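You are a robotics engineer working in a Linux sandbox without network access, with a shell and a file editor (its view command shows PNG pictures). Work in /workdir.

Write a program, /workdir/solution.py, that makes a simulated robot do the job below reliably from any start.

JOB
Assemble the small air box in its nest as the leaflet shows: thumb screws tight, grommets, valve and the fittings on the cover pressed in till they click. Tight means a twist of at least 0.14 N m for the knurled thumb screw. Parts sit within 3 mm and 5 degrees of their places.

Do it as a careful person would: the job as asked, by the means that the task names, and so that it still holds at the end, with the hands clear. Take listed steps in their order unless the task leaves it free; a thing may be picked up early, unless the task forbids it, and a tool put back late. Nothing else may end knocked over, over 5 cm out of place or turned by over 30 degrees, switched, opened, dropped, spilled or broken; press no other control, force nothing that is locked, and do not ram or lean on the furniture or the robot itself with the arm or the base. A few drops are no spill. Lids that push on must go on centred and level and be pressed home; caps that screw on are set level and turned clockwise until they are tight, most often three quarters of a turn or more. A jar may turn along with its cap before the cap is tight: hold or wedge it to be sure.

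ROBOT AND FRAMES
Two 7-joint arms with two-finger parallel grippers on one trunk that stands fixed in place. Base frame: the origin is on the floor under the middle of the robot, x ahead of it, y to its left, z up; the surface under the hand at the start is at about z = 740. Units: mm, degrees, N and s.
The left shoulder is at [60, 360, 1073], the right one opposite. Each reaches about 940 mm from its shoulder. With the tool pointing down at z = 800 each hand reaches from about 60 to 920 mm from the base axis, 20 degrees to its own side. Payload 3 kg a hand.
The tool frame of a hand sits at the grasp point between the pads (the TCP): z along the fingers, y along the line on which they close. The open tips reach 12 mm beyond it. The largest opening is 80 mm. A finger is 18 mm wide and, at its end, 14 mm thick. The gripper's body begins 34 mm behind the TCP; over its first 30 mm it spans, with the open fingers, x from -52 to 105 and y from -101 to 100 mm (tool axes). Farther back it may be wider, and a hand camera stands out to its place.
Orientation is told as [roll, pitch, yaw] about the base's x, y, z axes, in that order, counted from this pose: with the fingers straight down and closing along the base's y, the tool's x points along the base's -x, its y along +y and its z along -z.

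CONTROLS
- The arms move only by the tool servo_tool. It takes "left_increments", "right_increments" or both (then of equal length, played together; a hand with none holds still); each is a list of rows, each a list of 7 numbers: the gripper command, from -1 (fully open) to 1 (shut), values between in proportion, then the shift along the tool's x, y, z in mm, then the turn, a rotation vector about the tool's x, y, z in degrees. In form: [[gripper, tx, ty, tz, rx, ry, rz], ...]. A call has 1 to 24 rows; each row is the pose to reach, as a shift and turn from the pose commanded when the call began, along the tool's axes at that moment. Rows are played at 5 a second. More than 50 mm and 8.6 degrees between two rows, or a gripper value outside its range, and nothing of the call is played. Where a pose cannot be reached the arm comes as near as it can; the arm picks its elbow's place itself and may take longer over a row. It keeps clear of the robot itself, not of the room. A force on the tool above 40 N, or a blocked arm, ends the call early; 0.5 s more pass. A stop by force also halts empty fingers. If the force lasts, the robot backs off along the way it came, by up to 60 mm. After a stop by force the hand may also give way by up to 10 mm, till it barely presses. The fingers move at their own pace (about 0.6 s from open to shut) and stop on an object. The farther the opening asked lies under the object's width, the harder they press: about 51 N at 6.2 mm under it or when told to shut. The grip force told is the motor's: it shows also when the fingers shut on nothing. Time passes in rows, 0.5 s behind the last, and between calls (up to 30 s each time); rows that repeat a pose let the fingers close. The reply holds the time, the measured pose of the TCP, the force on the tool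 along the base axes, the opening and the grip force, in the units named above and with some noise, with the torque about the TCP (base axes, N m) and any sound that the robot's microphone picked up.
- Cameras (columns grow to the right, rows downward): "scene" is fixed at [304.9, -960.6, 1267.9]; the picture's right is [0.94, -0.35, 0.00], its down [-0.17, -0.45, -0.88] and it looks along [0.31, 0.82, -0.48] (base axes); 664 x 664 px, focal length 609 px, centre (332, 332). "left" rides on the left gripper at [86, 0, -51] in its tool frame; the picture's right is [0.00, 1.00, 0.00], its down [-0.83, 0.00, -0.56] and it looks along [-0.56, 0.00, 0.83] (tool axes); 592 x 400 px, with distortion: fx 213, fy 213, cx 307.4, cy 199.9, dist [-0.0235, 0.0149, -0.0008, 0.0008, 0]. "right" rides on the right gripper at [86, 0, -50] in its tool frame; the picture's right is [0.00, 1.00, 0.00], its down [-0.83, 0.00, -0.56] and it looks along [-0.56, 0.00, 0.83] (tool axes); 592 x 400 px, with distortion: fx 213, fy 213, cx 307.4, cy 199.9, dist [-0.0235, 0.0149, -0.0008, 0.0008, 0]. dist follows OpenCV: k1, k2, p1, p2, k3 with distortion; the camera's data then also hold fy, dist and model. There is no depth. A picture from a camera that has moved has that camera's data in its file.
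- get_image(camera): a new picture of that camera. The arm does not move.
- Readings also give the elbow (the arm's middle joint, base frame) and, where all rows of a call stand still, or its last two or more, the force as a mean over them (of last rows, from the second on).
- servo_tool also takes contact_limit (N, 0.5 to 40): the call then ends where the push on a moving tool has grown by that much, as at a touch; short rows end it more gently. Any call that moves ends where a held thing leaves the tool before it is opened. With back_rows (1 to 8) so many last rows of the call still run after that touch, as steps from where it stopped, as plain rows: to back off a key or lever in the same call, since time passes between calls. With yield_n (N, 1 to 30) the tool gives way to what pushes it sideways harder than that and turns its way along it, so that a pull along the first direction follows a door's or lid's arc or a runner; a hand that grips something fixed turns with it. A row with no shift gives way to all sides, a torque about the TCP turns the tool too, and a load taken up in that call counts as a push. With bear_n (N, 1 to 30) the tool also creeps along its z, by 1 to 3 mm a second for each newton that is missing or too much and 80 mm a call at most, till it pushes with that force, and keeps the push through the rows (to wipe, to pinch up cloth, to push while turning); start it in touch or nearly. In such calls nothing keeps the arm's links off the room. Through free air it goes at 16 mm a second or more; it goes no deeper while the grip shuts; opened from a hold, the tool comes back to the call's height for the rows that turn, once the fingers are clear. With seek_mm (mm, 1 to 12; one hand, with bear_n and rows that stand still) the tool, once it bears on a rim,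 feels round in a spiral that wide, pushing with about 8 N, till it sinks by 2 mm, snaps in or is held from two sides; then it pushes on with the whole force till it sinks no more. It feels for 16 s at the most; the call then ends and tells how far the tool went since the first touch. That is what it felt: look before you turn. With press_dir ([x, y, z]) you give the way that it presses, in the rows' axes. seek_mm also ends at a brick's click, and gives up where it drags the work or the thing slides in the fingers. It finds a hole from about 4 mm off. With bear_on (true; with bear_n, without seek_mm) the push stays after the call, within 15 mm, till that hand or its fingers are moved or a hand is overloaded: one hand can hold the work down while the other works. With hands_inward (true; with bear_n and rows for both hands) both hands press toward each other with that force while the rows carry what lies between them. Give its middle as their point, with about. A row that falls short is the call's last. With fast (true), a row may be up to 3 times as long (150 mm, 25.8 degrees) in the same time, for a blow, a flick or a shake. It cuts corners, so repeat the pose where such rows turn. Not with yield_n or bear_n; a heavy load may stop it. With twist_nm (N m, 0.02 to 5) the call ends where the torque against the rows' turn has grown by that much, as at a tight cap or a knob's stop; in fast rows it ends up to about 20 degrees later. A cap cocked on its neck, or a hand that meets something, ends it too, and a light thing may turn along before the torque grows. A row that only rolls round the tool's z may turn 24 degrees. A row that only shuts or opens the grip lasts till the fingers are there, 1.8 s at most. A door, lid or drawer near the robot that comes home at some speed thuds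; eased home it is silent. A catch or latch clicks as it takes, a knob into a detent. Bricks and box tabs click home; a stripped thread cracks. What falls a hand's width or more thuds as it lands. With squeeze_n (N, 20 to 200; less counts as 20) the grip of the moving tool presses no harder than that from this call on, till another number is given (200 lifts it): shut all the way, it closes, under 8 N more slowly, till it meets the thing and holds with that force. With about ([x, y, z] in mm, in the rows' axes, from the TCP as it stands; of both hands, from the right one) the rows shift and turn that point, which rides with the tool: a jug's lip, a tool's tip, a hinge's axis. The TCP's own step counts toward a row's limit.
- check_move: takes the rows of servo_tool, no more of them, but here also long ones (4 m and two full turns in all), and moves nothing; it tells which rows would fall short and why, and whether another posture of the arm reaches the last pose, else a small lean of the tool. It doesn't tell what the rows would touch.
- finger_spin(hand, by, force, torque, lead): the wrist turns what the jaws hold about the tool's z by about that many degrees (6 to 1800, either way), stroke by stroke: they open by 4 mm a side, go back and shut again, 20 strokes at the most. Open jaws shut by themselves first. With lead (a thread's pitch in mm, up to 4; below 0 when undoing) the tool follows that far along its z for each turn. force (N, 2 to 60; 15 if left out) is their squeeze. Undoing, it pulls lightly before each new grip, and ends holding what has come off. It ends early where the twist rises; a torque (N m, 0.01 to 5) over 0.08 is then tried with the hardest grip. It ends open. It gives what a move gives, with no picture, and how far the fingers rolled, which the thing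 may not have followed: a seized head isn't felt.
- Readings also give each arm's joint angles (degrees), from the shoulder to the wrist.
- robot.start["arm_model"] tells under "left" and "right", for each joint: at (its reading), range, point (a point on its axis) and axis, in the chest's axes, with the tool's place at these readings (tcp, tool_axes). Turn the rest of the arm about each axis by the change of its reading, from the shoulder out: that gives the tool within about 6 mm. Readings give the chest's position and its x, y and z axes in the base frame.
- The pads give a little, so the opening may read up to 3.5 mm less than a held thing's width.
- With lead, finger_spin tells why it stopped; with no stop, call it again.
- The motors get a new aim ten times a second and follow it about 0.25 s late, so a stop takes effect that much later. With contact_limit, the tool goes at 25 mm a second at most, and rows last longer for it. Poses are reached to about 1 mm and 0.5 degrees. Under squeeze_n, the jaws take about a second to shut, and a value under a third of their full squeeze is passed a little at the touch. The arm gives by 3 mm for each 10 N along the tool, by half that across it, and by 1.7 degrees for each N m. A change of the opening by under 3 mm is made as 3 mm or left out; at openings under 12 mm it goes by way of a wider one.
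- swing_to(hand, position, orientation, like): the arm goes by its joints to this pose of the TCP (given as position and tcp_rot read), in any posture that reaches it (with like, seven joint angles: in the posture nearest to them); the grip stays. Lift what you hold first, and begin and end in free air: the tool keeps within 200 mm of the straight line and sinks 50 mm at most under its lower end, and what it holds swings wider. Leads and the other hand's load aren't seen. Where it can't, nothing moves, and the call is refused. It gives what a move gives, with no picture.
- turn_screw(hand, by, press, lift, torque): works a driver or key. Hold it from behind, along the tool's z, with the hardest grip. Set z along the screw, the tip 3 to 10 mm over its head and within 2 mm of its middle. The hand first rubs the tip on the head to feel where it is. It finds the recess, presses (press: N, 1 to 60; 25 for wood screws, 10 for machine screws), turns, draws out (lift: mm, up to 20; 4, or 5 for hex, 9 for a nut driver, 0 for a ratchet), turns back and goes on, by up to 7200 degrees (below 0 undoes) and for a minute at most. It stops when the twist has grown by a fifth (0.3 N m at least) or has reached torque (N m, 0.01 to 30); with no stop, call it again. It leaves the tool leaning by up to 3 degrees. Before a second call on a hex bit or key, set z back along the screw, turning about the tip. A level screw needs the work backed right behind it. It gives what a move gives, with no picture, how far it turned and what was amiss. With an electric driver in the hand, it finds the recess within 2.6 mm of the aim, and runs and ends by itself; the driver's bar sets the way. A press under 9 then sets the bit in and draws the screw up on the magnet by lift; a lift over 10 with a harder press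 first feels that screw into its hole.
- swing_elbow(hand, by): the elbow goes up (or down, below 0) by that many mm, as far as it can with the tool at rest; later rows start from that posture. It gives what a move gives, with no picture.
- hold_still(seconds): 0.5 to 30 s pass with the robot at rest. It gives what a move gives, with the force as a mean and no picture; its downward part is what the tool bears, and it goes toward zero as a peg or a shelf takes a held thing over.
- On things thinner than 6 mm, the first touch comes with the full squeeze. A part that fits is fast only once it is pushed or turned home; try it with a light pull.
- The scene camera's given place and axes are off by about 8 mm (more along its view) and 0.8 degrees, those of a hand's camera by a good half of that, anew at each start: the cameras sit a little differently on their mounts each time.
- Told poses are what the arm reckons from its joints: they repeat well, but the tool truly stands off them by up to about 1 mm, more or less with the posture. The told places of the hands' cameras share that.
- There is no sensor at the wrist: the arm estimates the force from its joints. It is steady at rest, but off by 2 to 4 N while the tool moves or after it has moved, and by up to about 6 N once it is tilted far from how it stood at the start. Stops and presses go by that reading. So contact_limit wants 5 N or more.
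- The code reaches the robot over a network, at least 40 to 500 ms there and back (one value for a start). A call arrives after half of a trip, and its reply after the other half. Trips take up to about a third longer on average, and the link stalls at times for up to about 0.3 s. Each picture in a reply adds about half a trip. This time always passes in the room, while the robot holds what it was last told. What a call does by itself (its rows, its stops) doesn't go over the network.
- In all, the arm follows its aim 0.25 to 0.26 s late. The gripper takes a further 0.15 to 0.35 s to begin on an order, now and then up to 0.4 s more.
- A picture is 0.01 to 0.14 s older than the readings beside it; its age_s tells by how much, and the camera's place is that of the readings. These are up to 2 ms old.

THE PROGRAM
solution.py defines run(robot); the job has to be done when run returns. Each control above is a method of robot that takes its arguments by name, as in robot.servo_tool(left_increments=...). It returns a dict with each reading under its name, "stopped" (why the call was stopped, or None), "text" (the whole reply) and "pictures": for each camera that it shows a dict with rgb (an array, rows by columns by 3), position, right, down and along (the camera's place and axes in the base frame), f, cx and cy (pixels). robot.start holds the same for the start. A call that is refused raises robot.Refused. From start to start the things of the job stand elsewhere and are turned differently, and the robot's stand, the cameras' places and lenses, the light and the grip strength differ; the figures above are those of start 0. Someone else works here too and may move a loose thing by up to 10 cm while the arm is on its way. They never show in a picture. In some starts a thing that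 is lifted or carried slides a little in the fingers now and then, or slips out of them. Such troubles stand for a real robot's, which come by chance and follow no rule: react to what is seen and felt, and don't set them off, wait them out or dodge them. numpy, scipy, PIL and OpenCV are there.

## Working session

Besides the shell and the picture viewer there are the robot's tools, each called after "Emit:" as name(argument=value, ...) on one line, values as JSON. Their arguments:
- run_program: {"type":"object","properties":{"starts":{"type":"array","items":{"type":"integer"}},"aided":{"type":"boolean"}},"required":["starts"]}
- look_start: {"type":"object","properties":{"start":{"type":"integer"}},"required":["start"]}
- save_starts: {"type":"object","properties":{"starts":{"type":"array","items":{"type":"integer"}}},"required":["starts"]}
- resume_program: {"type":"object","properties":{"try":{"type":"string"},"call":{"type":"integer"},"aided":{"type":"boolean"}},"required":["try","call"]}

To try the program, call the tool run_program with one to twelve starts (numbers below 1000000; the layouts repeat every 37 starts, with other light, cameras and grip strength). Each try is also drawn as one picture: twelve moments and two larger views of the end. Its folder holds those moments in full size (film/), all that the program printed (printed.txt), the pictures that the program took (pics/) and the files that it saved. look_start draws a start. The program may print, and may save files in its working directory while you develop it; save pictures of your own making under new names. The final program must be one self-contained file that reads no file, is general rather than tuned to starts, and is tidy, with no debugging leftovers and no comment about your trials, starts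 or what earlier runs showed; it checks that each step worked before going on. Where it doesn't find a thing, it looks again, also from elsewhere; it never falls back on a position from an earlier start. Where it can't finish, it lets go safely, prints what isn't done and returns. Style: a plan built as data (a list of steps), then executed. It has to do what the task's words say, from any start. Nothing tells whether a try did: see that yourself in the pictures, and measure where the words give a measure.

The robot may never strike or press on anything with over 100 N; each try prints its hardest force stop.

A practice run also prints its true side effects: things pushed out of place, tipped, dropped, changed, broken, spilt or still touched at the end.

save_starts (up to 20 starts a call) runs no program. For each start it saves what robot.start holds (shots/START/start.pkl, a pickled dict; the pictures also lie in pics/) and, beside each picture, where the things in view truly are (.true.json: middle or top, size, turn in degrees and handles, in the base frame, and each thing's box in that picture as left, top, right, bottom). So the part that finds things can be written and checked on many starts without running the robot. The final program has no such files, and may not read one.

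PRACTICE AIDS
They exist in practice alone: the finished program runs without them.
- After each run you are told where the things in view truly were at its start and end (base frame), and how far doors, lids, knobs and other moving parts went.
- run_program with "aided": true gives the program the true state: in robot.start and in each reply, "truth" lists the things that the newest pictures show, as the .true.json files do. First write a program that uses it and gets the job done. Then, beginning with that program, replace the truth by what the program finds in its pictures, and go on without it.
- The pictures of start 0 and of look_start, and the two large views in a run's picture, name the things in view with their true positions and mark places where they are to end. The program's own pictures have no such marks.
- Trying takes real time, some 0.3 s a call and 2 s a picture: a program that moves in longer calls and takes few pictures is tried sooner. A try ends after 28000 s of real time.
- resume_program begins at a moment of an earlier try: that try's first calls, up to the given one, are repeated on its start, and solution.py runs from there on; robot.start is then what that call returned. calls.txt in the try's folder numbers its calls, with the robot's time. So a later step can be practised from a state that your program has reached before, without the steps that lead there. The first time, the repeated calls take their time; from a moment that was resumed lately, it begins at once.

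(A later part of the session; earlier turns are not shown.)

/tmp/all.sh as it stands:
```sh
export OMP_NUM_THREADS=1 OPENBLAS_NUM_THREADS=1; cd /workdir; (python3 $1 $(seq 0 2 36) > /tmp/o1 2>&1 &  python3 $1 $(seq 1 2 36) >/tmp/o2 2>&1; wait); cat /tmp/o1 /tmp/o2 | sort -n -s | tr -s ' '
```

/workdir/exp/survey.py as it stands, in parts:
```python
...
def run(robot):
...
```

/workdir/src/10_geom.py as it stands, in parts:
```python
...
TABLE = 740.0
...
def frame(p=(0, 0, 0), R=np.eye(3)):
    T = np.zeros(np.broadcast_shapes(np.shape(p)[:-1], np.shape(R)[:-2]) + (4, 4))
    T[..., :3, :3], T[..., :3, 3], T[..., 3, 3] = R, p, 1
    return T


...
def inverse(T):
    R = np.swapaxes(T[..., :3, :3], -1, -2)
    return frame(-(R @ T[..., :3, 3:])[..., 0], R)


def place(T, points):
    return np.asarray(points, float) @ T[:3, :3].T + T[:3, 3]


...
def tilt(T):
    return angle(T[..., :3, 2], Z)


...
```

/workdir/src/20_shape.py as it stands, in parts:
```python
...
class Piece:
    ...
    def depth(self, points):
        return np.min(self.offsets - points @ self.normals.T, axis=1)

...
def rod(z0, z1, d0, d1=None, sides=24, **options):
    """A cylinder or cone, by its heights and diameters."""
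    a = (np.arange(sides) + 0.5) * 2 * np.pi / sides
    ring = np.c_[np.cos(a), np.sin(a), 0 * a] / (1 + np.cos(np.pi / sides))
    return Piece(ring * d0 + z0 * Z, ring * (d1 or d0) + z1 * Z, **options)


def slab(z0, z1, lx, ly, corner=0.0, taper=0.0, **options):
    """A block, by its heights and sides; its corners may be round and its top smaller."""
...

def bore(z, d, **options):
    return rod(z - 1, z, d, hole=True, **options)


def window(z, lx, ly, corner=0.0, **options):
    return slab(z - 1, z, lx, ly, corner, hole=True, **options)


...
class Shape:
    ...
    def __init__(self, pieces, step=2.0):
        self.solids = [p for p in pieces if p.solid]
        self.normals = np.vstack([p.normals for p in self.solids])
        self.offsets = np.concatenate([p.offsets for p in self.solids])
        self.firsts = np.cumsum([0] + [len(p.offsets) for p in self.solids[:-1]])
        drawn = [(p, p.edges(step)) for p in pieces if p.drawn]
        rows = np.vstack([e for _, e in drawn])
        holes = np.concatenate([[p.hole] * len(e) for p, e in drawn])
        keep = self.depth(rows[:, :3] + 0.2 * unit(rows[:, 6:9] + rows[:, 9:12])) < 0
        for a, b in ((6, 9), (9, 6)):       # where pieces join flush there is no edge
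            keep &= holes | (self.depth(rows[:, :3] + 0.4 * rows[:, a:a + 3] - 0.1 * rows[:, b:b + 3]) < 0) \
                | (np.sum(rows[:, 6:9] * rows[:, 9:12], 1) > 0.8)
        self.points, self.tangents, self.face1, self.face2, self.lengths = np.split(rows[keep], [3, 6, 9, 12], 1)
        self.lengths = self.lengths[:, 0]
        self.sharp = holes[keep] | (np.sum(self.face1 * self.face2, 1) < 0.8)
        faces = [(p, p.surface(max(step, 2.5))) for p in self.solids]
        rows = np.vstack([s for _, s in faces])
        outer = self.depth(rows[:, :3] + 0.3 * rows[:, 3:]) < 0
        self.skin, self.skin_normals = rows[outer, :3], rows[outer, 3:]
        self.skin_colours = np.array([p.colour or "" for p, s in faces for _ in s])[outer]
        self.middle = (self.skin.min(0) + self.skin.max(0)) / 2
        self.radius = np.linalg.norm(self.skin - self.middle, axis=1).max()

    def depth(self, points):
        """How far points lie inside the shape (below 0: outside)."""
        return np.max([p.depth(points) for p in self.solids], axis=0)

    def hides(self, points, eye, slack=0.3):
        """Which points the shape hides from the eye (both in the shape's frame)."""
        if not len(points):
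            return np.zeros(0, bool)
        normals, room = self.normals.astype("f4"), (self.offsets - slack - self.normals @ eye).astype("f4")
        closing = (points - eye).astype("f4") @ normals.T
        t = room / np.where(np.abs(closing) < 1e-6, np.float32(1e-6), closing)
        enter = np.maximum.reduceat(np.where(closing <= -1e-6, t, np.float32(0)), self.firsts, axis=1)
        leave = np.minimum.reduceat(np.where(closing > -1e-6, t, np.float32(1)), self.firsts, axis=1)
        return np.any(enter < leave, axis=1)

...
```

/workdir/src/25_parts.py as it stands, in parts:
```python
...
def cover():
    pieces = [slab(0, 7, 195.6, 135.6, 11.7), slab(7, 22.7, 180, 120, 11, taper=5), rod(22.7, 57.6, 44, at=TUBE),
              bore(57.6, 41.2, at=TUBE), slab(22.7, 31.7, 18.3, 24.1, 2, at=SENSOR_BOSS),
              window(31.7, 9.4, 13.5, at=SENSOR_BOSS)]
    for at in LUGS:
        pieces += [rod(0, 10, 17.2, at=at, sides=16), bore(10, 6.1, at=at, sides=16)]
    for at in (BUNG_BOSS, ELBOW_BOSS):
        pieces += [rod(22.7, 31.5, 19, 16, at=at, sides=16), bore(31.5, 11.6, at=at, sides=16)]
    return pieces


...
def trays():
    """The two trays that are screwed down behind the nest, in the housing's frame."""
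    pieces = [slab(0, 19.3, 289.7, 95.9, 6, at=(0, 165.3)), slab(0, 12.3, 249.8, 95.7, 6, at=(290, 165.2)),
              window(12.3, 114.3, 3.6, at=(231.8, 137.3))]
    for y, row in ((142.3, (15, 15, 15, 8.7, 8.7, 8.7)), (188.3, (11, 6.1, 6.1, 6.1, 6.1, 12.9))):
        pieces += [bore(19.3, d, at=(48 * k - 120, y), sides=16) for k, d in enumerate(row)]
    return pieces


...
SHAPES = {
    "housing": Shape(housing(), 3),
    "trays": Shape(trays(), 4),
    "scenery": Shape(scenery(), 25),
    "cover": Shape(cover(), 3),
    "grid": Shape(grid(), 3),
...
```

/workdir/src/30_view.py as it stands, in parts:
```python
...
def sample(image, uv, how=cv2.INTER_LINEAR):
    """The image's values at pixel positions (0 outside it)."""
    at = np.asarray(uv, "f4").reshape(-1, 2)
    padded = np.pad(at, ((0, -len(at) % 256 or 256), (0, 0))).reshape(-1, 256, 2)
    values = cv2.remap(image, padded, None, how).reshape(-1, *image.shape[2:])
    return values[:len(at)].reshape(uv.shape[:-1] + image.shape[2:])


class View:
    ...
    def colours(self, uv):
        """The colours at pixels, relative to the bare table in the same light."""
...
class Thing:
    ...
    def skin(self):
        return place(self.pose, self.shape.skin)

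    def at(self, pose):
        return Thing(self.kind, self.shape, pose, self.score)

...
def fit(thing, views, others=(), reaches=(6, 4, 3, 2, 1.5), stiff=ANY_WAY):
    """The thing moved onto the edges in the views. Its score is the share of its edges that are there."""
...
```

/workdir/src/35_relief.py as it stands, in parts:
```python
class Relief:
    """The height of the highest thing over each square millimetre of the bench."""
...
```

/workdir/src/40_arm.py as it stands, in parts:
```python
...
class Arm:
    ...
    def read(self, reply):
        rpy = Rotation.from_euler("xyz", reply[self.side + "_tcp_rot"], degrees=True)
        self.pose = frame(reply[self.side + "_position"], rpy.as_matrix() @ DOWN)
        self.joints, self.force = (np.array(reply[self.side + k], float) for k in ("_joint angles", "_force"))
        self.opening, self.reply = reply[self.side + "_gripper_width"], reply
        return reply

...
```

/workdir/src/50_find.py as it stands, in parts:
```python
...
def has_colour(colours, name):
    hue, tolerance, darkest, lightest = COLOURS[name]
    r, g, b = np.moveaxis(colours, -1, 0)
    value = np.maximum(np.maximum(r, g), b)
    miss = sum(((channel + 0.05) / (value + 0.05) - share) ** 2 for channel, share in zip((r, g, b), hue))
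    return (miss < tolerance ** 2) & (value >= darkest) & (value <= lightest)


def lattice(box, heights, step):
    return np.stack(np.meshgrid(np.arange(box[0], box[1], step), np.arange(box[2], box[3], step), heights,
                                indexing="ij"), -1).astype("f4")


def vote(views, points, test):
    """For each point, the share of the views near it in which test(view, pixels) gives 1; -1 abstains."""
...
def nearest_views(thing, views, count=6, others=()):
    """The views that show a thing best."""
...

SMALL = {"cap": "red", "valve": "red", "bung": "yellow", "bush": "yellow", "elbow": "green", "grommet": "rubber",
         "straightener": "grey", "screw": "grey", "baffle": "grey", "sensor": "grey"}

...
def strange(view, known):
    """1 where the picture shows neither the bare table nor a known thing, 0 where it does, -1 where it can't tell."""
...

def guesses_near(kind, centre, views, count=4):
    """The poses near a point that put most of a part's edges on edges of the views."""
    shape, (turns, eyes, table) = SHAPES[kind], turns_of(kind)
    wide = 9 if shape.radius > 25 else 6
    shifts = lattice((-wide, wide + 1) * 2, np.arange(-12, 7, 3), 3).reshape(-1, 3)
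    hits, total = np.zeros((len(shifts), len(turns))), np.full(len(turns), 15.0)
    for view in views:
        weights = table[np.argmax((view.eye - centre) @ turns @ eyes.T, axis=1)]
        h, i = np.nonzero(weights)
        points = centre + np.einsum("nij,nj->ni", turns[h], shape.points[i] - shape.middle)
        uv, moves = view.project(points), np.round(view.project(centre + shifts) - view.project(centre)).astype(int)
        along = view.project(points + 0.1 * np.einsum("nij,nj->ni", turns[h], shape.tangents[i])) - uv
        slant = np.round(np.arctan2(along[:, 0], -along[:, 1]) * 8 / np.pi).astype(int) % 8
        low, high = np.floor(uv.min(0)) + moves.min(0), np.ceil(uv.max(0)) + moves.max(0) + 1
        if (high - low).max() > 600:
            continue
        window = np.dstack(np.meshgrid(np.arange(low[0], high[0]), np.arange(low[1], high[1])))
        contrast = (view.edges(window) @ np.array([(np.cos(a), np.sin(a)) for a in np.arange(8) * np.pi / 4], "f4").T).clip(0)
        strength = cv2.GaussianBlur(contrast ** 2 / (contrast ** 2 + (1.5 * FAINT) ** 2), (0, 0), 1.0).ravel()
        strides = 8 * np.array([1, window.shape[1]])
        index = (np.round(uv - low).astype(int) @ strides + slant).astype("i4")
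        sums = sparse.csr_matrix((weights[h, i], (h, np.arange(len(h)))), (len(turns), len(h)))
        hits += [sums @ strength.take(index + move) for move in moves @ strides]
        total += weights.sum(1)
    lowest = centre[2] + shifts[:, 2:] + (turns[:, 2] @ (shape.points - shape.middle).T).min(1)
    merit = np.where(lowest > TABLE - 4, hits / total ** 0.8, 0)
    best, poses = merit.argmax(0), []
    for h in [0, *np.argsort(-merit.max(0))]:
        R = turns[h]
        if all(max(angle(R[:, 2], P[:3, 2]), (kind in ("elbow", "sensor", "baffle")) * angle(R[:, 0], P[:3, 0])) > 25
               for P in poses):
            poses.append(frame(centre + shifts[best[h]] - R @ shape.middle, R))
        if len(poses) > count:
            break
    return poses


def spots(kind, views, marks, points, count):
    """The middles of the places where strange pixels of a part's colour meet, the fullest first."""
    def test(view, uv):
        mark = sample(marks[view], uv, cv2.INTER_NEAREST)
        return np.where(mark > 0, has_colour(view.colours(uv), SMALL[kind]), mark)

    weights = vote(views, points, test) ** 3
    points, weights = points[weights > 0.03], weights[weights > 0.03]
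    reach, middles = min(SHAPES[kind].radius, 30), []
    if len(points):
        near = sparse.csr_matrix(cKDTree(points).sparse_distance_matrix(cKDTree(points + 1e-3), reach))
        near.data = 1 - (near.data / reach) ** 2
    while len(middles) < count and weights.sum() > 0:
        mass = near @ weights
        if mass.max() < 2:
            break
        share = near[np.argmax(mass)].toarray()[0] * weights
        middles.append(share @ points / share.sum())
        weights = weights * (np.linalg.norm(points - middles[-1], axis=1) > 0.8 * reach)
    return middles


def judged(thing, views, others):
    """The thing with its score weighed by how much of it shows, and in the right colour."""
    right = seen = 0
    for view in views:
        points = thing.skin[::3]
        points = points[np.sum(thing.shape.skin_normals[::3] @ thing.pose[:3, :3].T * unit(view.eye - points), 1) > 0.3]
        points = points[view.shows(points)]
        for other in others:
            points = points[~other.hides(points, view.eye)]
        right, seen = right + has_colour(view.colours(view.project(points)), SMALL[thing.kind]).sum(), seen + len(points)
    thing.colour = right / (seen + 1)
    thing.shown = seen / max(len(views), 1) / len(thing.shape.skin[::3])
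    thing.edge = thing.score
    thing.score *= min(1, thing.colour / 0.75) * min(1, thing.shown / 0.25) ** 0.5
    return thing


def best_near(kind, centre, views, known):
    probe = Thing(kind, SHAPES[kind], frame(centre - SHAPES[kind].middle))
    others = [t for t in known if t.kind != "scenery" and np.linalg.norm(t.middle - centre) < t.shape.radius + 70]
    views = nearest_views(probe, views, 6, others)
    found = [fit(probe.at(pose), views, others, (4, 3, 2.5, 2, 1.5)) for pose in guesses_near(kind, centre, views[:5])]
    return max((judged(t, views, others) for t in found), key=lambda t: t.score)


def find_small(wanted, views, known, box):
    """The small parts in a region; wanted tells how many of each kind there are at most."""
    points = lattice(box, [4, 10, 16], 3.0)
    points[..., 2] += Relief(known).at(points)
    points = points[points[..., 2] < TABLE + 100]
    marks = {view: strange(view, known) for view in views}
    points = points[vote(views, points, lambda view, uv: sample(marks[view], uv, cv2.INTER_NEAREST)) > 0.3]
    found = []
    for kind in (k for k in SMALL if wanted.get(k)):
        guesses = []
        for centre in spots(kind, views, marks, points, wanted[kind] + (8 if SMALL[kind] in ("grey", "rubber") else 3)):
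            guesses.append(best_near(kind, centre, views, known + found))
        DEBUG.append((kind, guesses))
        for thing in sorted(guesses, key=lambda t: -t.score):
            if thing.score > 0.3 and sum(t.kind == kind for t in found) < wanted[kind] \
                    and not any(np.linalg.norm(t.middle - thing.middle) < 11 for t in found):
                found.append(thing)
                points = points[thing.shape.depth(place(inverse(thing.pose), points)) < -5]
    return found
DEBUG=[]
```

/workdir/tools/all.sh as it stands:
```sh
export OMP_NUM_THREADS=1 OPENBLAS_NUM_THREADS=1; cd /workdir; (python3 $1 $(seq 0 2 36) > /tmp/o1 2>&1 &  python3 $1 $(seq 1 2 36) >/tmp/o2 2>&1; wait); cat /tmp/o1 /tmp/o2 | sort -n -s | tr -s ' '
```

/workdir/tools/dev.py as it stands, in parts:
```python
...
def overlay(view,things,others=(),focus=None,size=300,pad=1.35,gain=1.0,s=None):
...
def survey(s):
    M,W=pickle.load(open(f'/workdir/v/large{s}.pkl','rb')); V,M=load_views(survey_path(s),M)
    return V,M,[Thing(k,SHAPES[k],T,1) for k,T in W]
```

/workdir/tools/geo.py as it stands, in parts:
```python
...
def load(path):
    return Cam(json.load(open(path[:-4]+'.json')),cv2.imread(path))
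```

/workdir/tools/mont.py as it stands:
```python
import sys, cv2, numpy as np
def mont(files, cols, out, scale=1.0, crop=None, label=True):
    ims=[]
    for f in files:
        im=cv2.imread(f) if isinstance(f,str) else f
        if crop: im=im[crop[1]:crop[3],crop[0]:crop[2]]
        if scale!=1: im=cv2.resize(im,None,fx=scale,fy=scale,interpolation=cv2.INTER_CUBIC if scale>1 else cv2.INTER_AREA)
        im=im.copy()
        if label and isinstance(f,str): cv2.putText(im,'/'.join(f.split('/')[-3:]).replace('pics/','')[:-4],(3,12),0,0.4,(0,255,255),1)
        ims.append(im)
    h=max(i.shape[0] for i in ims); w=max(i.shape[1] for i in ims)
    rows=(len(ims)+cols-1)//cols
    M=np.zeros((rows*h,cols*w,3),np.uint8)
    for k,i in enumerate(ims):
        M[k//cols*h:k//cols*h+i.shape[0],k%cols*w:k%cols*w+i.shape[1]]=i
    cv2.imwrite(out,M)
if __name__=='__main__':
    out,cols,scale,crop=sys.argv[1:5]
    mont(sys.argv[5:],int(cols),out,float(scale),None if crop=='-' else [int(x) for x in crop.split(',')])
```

View /workdir/v/b.png

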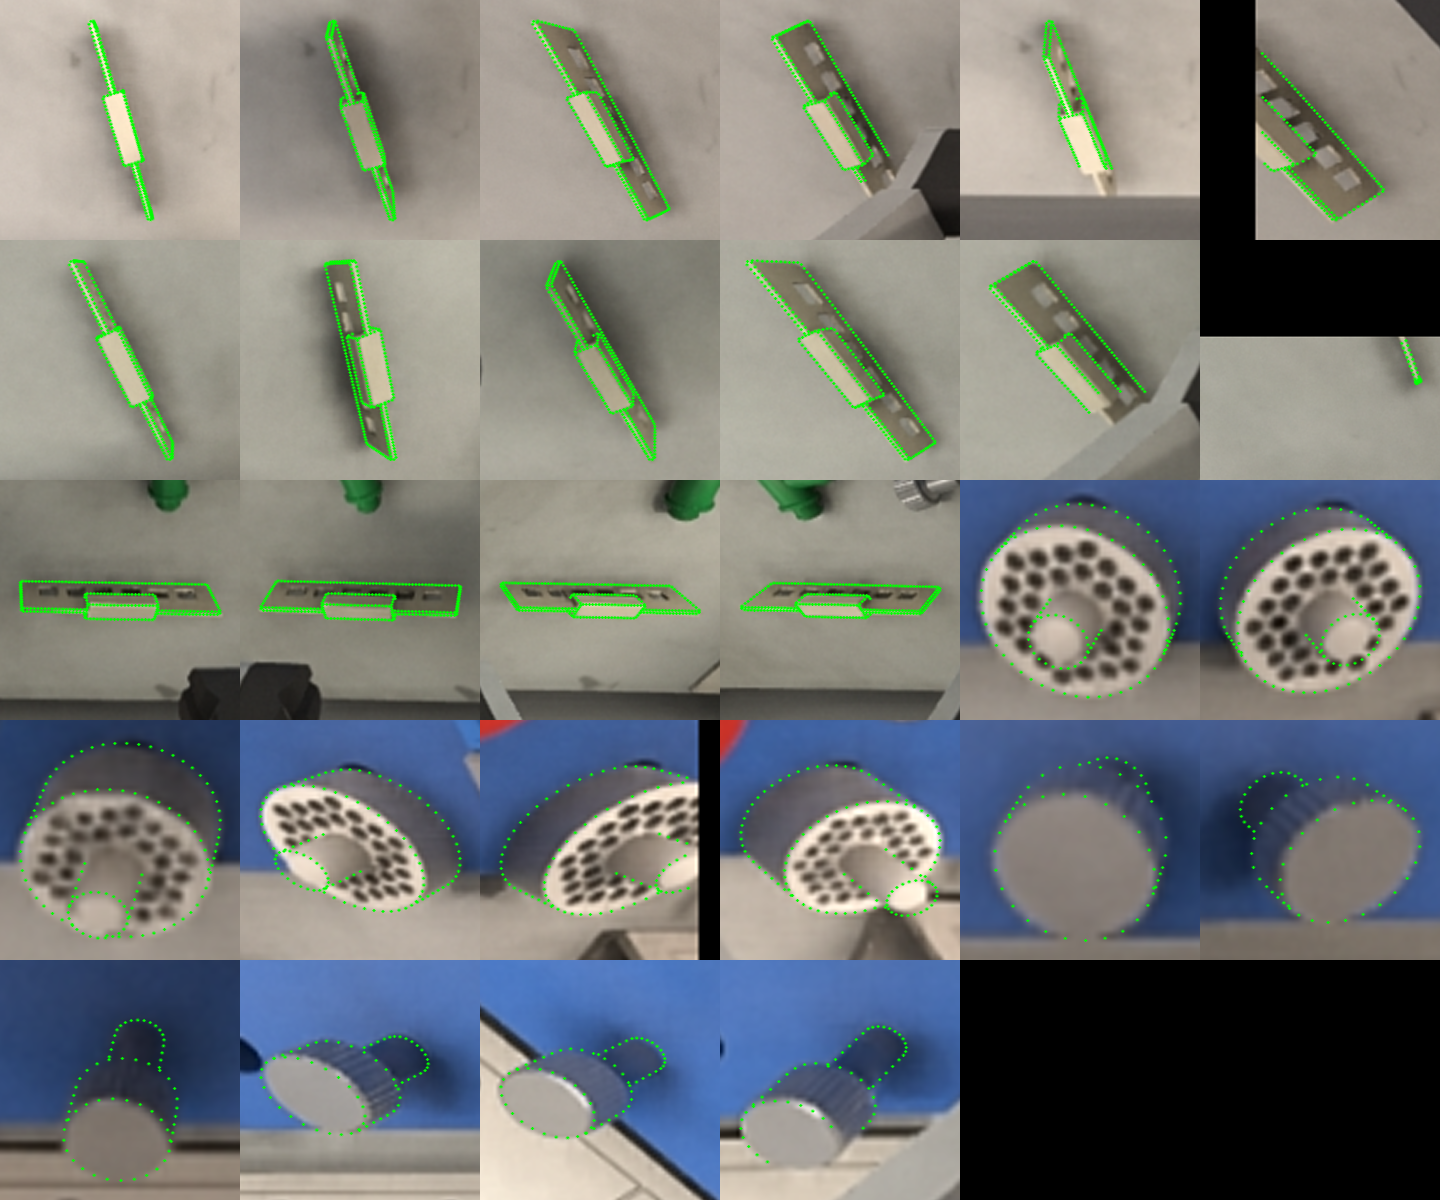

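View /workdir/v/a.png

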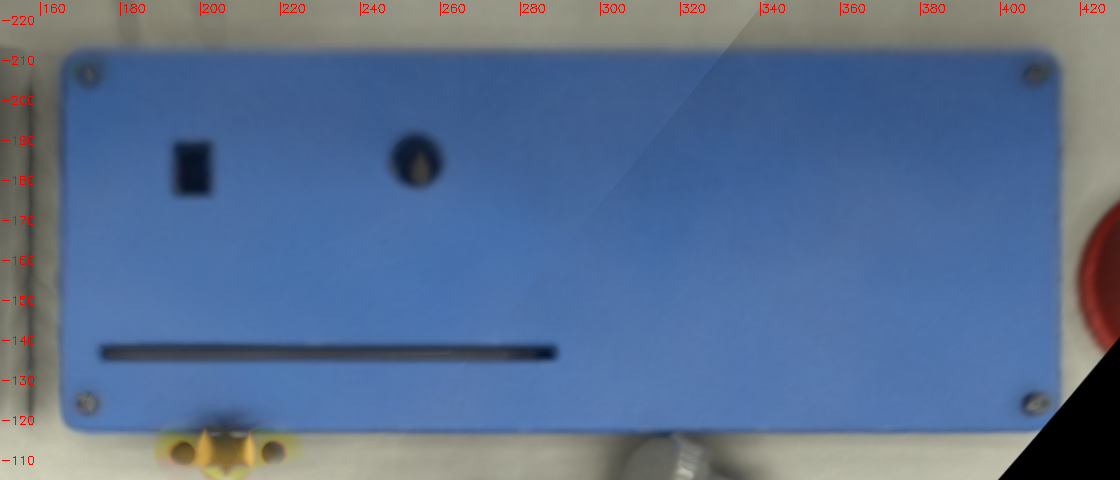

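```bash
cd /workdir && python3 - <<'E'
p='/workdir/src/20_shape.py'; s=open(p).read()
s=s.replace('''def bore(z, d, **options):
    return rod(z - 1, z, d, hole=True, **options)


def window(z, lx, ly, corner=0.0, **options):
    return slab(z - 1, z, lx, ly, corner, hole=True, **options)
''','''def bore(z, d, deep=30, **options):
    return rod(z - deep, z, d, hole=True, **options)


def window(z, lx, ly, corner=0.0, deep=1, **options):
    return slab(z - deep, z, lx, ly, corner, hole=True, **options)
''')
s=s.replace('''        self.solids = [p for p in pieces if p.solid]
''','''        self.solids, self.holes = [p for p in pieces if p.solid], [p for p in pieces if p.hole]
''')
s=s.replace('''    def hides(self, points, eye, slack=0.3):''','''    def blocks(self, points, deeper):
        """Which points lie that deep in the shape, and not in one of its holes."""
        inside = self.depth(points) > deeper
        for hole in self.holes:
            inside[inside] = hole.depth(points[inside]) < -deeper
        return inside

    def hides(self, points, eye, slack=0.3):''')
open(p,'w').write(s)
p='/workdir/src/25_parts.py'; s=open(p).read()
s=s.replace("window(12.3, 114.3, 3.6, at=(231.8, 137.3))]","window(12.3, 114.3, 3.6, deep=12, at=(231.8, 137.1)), window(12.3, 9.6, 13.6, deep=12, at=(198.2, 183.1)),\n              bore(12.3, 13, at=(254, 185), sides=16)]")
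s=s.replace("window(31.7, 9.4, 13.5, at","window(31.7, 9.4, 13.5, deep=14, at")
open(p,'w').write(s)
p='/workdir/src/50_find.py'; s=open(p).read()
s=s.replace('''def guesses_near(kind, centre, views, count=4):''','''def guesses_near(kind, centre, floor, views, count=4):''')
s=s.replace('''    wide = 9 if shape.radius > 25 else 6
    shifts = lattice((-wide, wide + 1) * 2, np.arange(-12, 7, 3), 3).reshape(-1, 3)
''','''    wide, middle = 3 * min(int(shape.radius / 7.5) + 1, 7) if shape.radius > 15 else 6, shape.skin.mean(0)
    shifts = lattice((-wide, wide + 1) * 2, np.arange(TABLE + 6, floor + 29, 3) - centre[2], 3).reshape(-1, 3)
    lowest = centre[2] + shifts[:, 2:] + (turns[:, 2] @ (shape.points - middle).T).min(1)
    possible = (lowest > max(TABLE - 3, floor - 30)) & (lowest < floor + 5)
    shifts, possible = shifts[possible.any(1)], possible[possible.any(1)]
''')
s=s.replace("shape.points[i] - shape.middle)\n        uv","shape.points[i] - middle)\n        uv")
s=s.replace('''    lowest = centre[2] + shifts[:, 2:] + (turns[:, 2] @ (shape.points - shape.middle).T).min(1)
    merit = np.where(lowest > TABLE - 4, hits / total ** 0.8, 0)
''','''    merit = possible * hits / total ** 0.8
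''').replace("shifts[best[h]] - R @ shape.middle","shifts[best[h]] - R @ middle")
s=s.replace('''    thing.edge = thing.score
''','''    thing.edge = thing.score
    sunk = np.any([thing.skin[:, 2] < TABLE - 2.5] + [o.shape.blocks(place(inverse(o.pose), thing.skin), 2) for o in others], 0)
    afloat = np.min(thing.skin[:, 2] - relief.at(thing.skin, 2))
    thing.score *= np.exp(-8 * sunk.mean() - max(afloat - 3, 0) / 15)
''').replace("def judged(thing, views, others):","def judged(thing, views, others, relief):")
s=s.replace("def best_near(kind, centre, views, known):","def best_near(kind, centre, views, known, relief):").replace("guesses_near(kind, centre, views[:5])","guesses_near(kind, centre, floor, views[:5])").replace("judged(t, views, others)","judged(t, views, others, relief)")
s=s.replace("    found = [fit(probe.at(pose)","    floor = min(relief.at(centre, 12), centre[2] + 8)\n    found = [fit(probe.at(pose)")
s=s.replace('''    points = lattice(box, [4, 10, 16], 3.0)
    points[..., 2] += Relief(known).at(points)
    points = points[points[..., 2] < TABLE + 100]
''','''    relief, points = Relief(known), lattice(box, [4, 10, 16, 24], 3.0)
    floor = relief.at(points)
    points = (points + floor[..., None] * Z)[(floor < TABLE + 100) & ((floor > TABLE) | (points[..., 2] < 20))]
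''').replace("views, known + found))","views, known + found, relief))")
open(p,'w').write(s)
E
cat > /tmp/p.py <<'E'
import sys,cProfile,pstats; sys.argv=['x','0','31']
cProfile.run(open('/workdir/tools/small.py').read(),'/tmp/prof')
pstats.Stats('/tmp/prof').sort_stats('cumtime').print_stats('workdir',16)
E
export OMP_NUM_THREADS=1 OPENBLAS_NUM_THREADS=1; (python3 /tmp/p.py > /tmp/o1 2>&1 & python3 tools/small.py 12 5; wait; cat /tmp/o1|cut -c1-300)
```

```text
12 56s min 0.44 MISS screw[744.0, -159.0, 764.0]t5 | short screw
5 45s min 0.34 MISS baffle[925.0, -331.0, 751.0]t0 (cand d9 t3 e0.41 c1.00 s0.45) | MISS screw[798.0, -24.0, 765.0]t0
0 51s min 0.33 off screw[715.0, -87.0, 751.0] d4 t85/90 0.33 | MISS screw[798.0, -122.0, 765.0]t0 | short screw
31 47s min 0.39 MISS screw[711.0, -125.0, 751.0]t90 (cand d6 t92 e0.28 c0.97 s0.36) | short screw
Mon Dec 28 12:57:46 2026    /tmp/prof

         28090947 function calls (28073036 primitive calls) in 101.386 seconds

   Ordered by: cumulative time
   List reduced from 2516 to 112 due to restriction <'workdir'>
   List reduced from 112 to 16 due to restriction <16>

   ncalls  tottime  percall  cumtime  percall filename:lineno(function)
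        2    0.047    0.023  100.081   50.041 /workdir/src/50_find.py:252(find_small)
      138    0.016    0.000   67.489    0.489 /workdir/src/50_find.py:243(best_near)
      138    8.783    0.064   41.278    0.299 /workdir/src/50_find.py:162(guesses_near)
       20    1.977    0.099   25.319    1.266 /workdir/src/50_find.py:201(spots)
      690    0.174    0.000   20.713    0.030 /workdir/src/30_view.py:194(fit)
    22024    0.034    0.000   10.159    0.000 /workdir/src/30_view.py:207(<genexpr>)
    18574    1.694    0.000   10.126    0.001 /workdir/src/30_view.py:157(match_edges)
     9758    0.260    0.000    8.189    0.001 /workdir/src/30_view.py:133(seen_edges)
   103374    5.183    0.000    7.074    0.000 /workdir/src/30_view.py:42(project)
    28643    0.584    0.000    6.956    0.000 /workdir/src/30_view.py:123(hides)
    18574    0.710    0.000    5.787    0.000 /workdir/src/30_view.py:143(edge_pixels)
       80    0.139    0.002    5.720    0.072 /workdir/src/50_find.py:122(strange)
      828    0.002    0.000    4.226    0.005 /workdir/src/50_find.py:249(<genexpr>)
      690    0.163    0.000    4.224    0.006 /workdir/src/50_find.py:223(judged)
    40401    2.031    0.000    3.812    0.000 /workdir/src/20_shape.py:126(hides)
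    41518    0.294    0.000    3.787    0.000 /workdir/src/30_view.py:14(sample)
```

```bash
cd /workdir && python3 - <<'E'
p='/workdir/src/50_find.py'; s=open(p).read()
a=s.index("def spots"); b=s.index("def judged")
s=s[:a]+'''def spots(kind, points, weights):
    """The middles of the places where the weights gather, the fullest first."""
    reach, weights = min(SHAPES[kind].radius, 40), weights.copy()
    cells = ((points[:, :2] - points[:, :2].min(0, initial=1e9)) / 3 + 0.5).astype(int)
    while weights.sum() > 2:
        mass = sparse.coo_matrix((weights, cells.T)).toarray().astype("f4")
        mass = cv2.GaussianBlur(mass, (0, 0), reach / 6, borderType=cv2.BORDER_CONSTANT)[tuple(cells.T)]
        middle = points[np.argmax(mass)]
        for _ in range(2):
            share = weights * (1 - np.sum((points - middle)[:, :2] ** 2, 1) / reach ** 2).clip(1e-9)
            middle = share @ points / share.sum()
        if share.sum() < 2:
            return
        yield middle
        weights[np.linalg.norm((points - middle)[:, :2], axis=1) < 0.8 * reach] = 0


'''+s[b:]
s=s.replace('''        guesses = []
        for centre in spots(kind, views, marks, points, wanted[kind] + (8 if SMALL[kind] in ("grey", "rubber") else 3)):
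''','''        def coloured(view, uv):
            mark = sample(marks[view], uv, cv2.INTER_NEAREST)
            return np.where(mark > 0, has_colour(view.colours(uv), SMALL[kind]), mark)

        guesses, weights = [], vote(views, points, coloured) ** 3
        for centre in itertools.islice(spots(kind, points, weights), wanted[kind] + (10 if SMALL[kind] in ("grey", "rubber") else 3)):
''')
s=s.replace('''SMALL = {"cap": "red", "valve": "red", "bung": "yellow", "bush": "yellow", "elbow": "green", "grommet": "rubber",
         "straightener": "grey", "screw": "grey", "baffle": "grey", "sensor": "grey"}''','''SMALL = {"cap": "red", "valve": "red", "bung": "yellow", "bush": "yellow", "elbow": "green", "straightener": "grey",
         "baffle": "grey", "grommet": "rubber", "screw": "grey", "sensor": "grey"}''')
s=s.replace("            break\n    return poses","            break\n    QUICK[0]=(possible*hits/total).max()\n    return poses").replace("DEBUG=[]","DEBUG=[];QUICK=[0]")
s=s.replace("            guesses.append(best_near(kind, centre, views, known + found, relief))","            t0=time.process_time();guesses.append(best_near(kind, centre, views, known + found, relief)); guesses[-1].quick=QUICK[0]; guesses[-1].t=time.process_time()-t0; guesses[-1].centre=centre")
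open(p,'w').write(s)
E
cat >> tools/small.py <<'E'
    pickle.dump([(k,[(g.middle,g.centre,tilt(g.pose),g.score,g.edge,g.colour,g.shown,g.quick,g.t,g in F) for g in gs]) for k,gs in DEBUG],open(f'v/dbg{s}.pkl','wb'))
E
time timeout 570 tools/all.sh tools/small.py | cut -c1-400
```

```text
real	9m30.012s
user	0m0.004s
sys	0m0.011s
```

```bash
cd /workdir && sleep 100; pgrep -f tools/small.py; cat /tmp/o1 /tmp/o2 | sort -n -s | cut -c1-400
```

```text
0 38s min 0.32 off screw[715.0, -87.0, 751.0] d4 t86/90 0.32
1 43s min 0.42 MISS screw[748.0, 22.0, 765.0]t0 | MISS screw[673.0, -72.0, 765.0]t6 | short screw
2 40s min 0.39 MISS screw[748.0, 122.0, 765.0]t0 | short screw
3 42s min 0.41 MISS sensor[786.0, -98.0, 755.0]t0 (cand d15 t1 e0.45 c0.74 s0.34)
4 41s min 0.35 MISS baffle[697.0, -182.0, 753.0]t0 (cand d10 t59 e0.52 c0.31 s0.32)
5 37s min 0.39 
6 43s min 0.32 MISS screw[673.0, 33.0, 765.0]t5 | short sensor
7 42s min 0.42 off valve[703.0, -204.0, 748.0] d3 t160/90 0.42
8 44s min 0.34 MISS screw[748.0, 172.0, 765.0]t0 | short screw
9 43s min 0.43 MISS baffle[697.0, -282.0, 753.0]t0 (cand d11 t61 e0.53 c0.33 s0.30) | MISS bush[787.0, 51.0, 746.0]t79 | MISS screw[748.0, 22.0, 765.0]t0 | short bush | short baffle | short screw
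10 37s min 0.34 off grommet[818.0, 331.0, 749.0] d5 t149/180 0.43
11 35s min 0.51 
12 42s min 0.44 MISS screw[744.0, -159.0, 764.0]t5 | short screw
13 40s min 0.36 MISS baffle[673.0, -127.0, 751.0]t0 | MISS screw[748.0, 28.0, 765.0]t0 | short screw
14 43s min 0.32 MISS baffle[697.0, -282.0, 753.0]t0 (cand d10 t71 e0.59 c0.41 s0.32)
15 41s min 0.44 MISS grommet[760.0, 322.0, 758.0]t0 | short grommet
16 39s min 0.32 MISS screw[717.0, 196.0, 748.0]t75 (cand d11 t105 e0.24 c0.68 s0.33)
17 43s min 0.34 MISS baffle[697.0, -132.0, 753.0]t0 (cand d2 t10 e0.70 c0.97 s0.22) | MISS screw[748.0, 124.0, 765.0]t0 | short screw
18 42s min 0.31 
19 40s min 0.32 MISS baffle[697.0, -282.0, 753.0]t0 (cand d10 t73 e0.55 c0.40 s0.31) | MISS grommet[718.0, 253.0, 750.0]t90 | MISS screw[745.0, -168.0, 765.0]t3 | short grommet | short screw | short sensor
20 40s min 0.35 MISS bush[871.0, -238.0, 752.0]t0 (cand d2 t3 e0.44 c0.43 s0.30) | short bush
21 40s min 0.41 
22 40s min 0.42 
23 41s min 0.33 MISS grommet[778.0, 485.0, 758.0]t1 | off screw[681.0, -7.0, 748.0] d4 t76/75 0.39 | short grommet
24 38s min 0.45 
25 42s min 0.31 MISS screw[693.0, -98.0, 765.0]t2
```

```bash
cd /workdir && cat > tools/why.py <<'E'
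import sys; sys.path.insert(0,'/workdir/tools')
from dev import *
ims=[]
for arg in sys.argv[1:]:
    s,kind,*c=arg.split(','); s=int(s); c=np.array(c,float)
    V,M,W=survey(s); W.append(Thing('scenery',SHAPES['scenery'],W[0].pose))
    t=Thing(kind,SHAPES[kind],frame(c-SHAPES[kind].middle))
    for v in (nearest_views(t,V,6,W[:2])+[V[0]]*6)[:6]:
        m=strange(v,W); rgb=v.rgb; col=(v.colours(v.pixels)*200).clip(0,255).astype('u1'); v.rgb=col
        a=overlay(v,[],focus=t,size=120,pad=1.5); v.rgb=np.dstack([(m>0)*255,(m>0)*255*has_colour(v.colours(v.pixels),SMALL[kind]),(m<0)*160]).astype('u1')
        ims+=[a,overlay(v,[],focus=t,size=120,pad=1.5)]; v.rgb=rgb
    print(arg,[(np.round(g[1]-c).tolist(),round(g[3],2)) for k,gs in pickle.load(open(f'v/dbg{s}.pkl','rb')) if k==kind for g in gs if np.linalg.norm(g[1]-c)<40])
mont(ims,12,'v/b.png')
E
python3 tools/why.py 1,screw,748,22,765 1,screw,673,-72,765 12,screw,744,-159,764 25,screw,693,-98,765 9,bush,787,51,746 13,baffle,673,-127,751 15,grommet,760,322,758 19,grommet,718,253,750 16,screw,717,196,748 3,sensor,786,-98,755 4,baffle,697,-182,753 20,bush,871,-238,752
python3 - <<'E'
import pickle,numpy as np,collections
S=collections.defaultdict(list)
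for s in range(26):
    for k,gs in pickle.load(open(f'/workdir/v/dbg{s}.pkl','rb')):
        for n,g in enumerate(gs): S[k].append((n,)+g[2:])
np.set_printoptions(precision=2,suppress=True,linewidth=200)
for k,l in S.items():
    l=np.array(l,float); T=l[l[:,-1]>0]; F=l[l[:,-1]==0]
    print(k,'n/start %.1f time %.1f'%(len(l)/26,l[:,-2].sum()/26),'rank',np.percentile(T[:,0],[50,90,100]),'score T',np.percentile(T[:,2],[0,10,50]),'F',np.percentile(F[:,2],[50,90,100]) if len(F) else '','quick T',np.percentile(T[:,6],[0,10,50]),'F',np.percentile(F[:,6],[10,50,90]) if len(F) else '')
E
```

```text
1,screw,748,22,765 []
1,screw,673,-72,765 [([-38.0, 0.0, -9.0], np.float64(0.18))]
12,screw,744,-159,764 []
25,screw,693,-98,765 []
9,bush,787,51,746 []
13,baffle,673,-127,751 []
15,grommet,760,322,758 []
19,grommet,718,253,750 []
16,screw,717,196,748 [([-4.0, -9.0, 1.0], np.float64(0.2))]
3,sensor,786,-98,755 [([9.0, 1.0, 10.0], np.float64(0.45))]
4,baffle,697,-182,753 [([-8.0, -5.0, 8.0], np.float64(0.22))]
20,bush,871,-238,752 [([1.0, 1.0, -1.0], np.float64(0.25))]
cap n/start 4.0 time 1.7 rank [0. 3. 3.] score T [0.34 0.7  0.76] F [0.25 0.77 0.8 ] quick T [0.4  0.48 0.58] F [0.18 0.4  0.68]
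valve n/start 3.0 time 0.4 rank [0. 0. 0.] score T [0.4  0.47 0.59] F [0.04 0.25 0.51] quick T [0.48 0.5  0.72] F [0.24 0.33 0.4 ]
bung n/start 4.0 time 0.7 rank [0. 0. 0.] score T [0.5  0.59 0.65] F [0.17 0.21 0.25] quick T [0.47 0.62 0.68] F [0.33 0.37 0.45]
bush n/start 6.0 time 1.2 rank [1. 2. 5.] score T [0.31 0.41 0.55] F [0.03 0.15 0.35] quick T [0.4  0.49 0.58] F [0.22 0.4  0.44]
elbow n/start 2.7 time 1.9 rank [0. 0. 0.] score T [0.49 0.52 0.61] F [0.22 0.35 0.65] quick T [0.4  0.43 0.48] F [0.3  0.33 0.38]
straightener n/start 11.0 time 2.9 rank [0. 0. 1.] score T [0.58 0.62 0.66] F [0.19 0.25 0.33] quick T [0.43 0.46 0.52] F [0.21 0.27 0.35]
baffle n/start 11.0 time 6.7 rank [1.  6.2 9. ] score T [0.32 0.35 0.58] F [0.19 0.33 0.47] quick T [0.29 0.34 0.5 ] F [0.17 0.29 0.48]
grommet n/start 13.0 time 2.4 rank [ 1.  4. 11.] score T [0.41 0.6  0.71] F [0.17 0.26 0.6 ] quick T [0.35 0.5  0.6 ] F [0.24 0.3  0.38]
screw n/start 14.0 time 4.0 rank [ 5. 12. 13.] score T [0.31 0.39 0.53] F [0.19 0.25 0.31] quick T [0.26 0.29 0.35] F [0.22 0.28 0.37]
sensor n/start 11.0 time 14.5 rank [ 3.  8. 10.] score T [0.33 0.41 0.45] F [0.19 0.28 0.35] quick T [0.33 0.36 0.43] F [0.21 0.32 0.43]
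```

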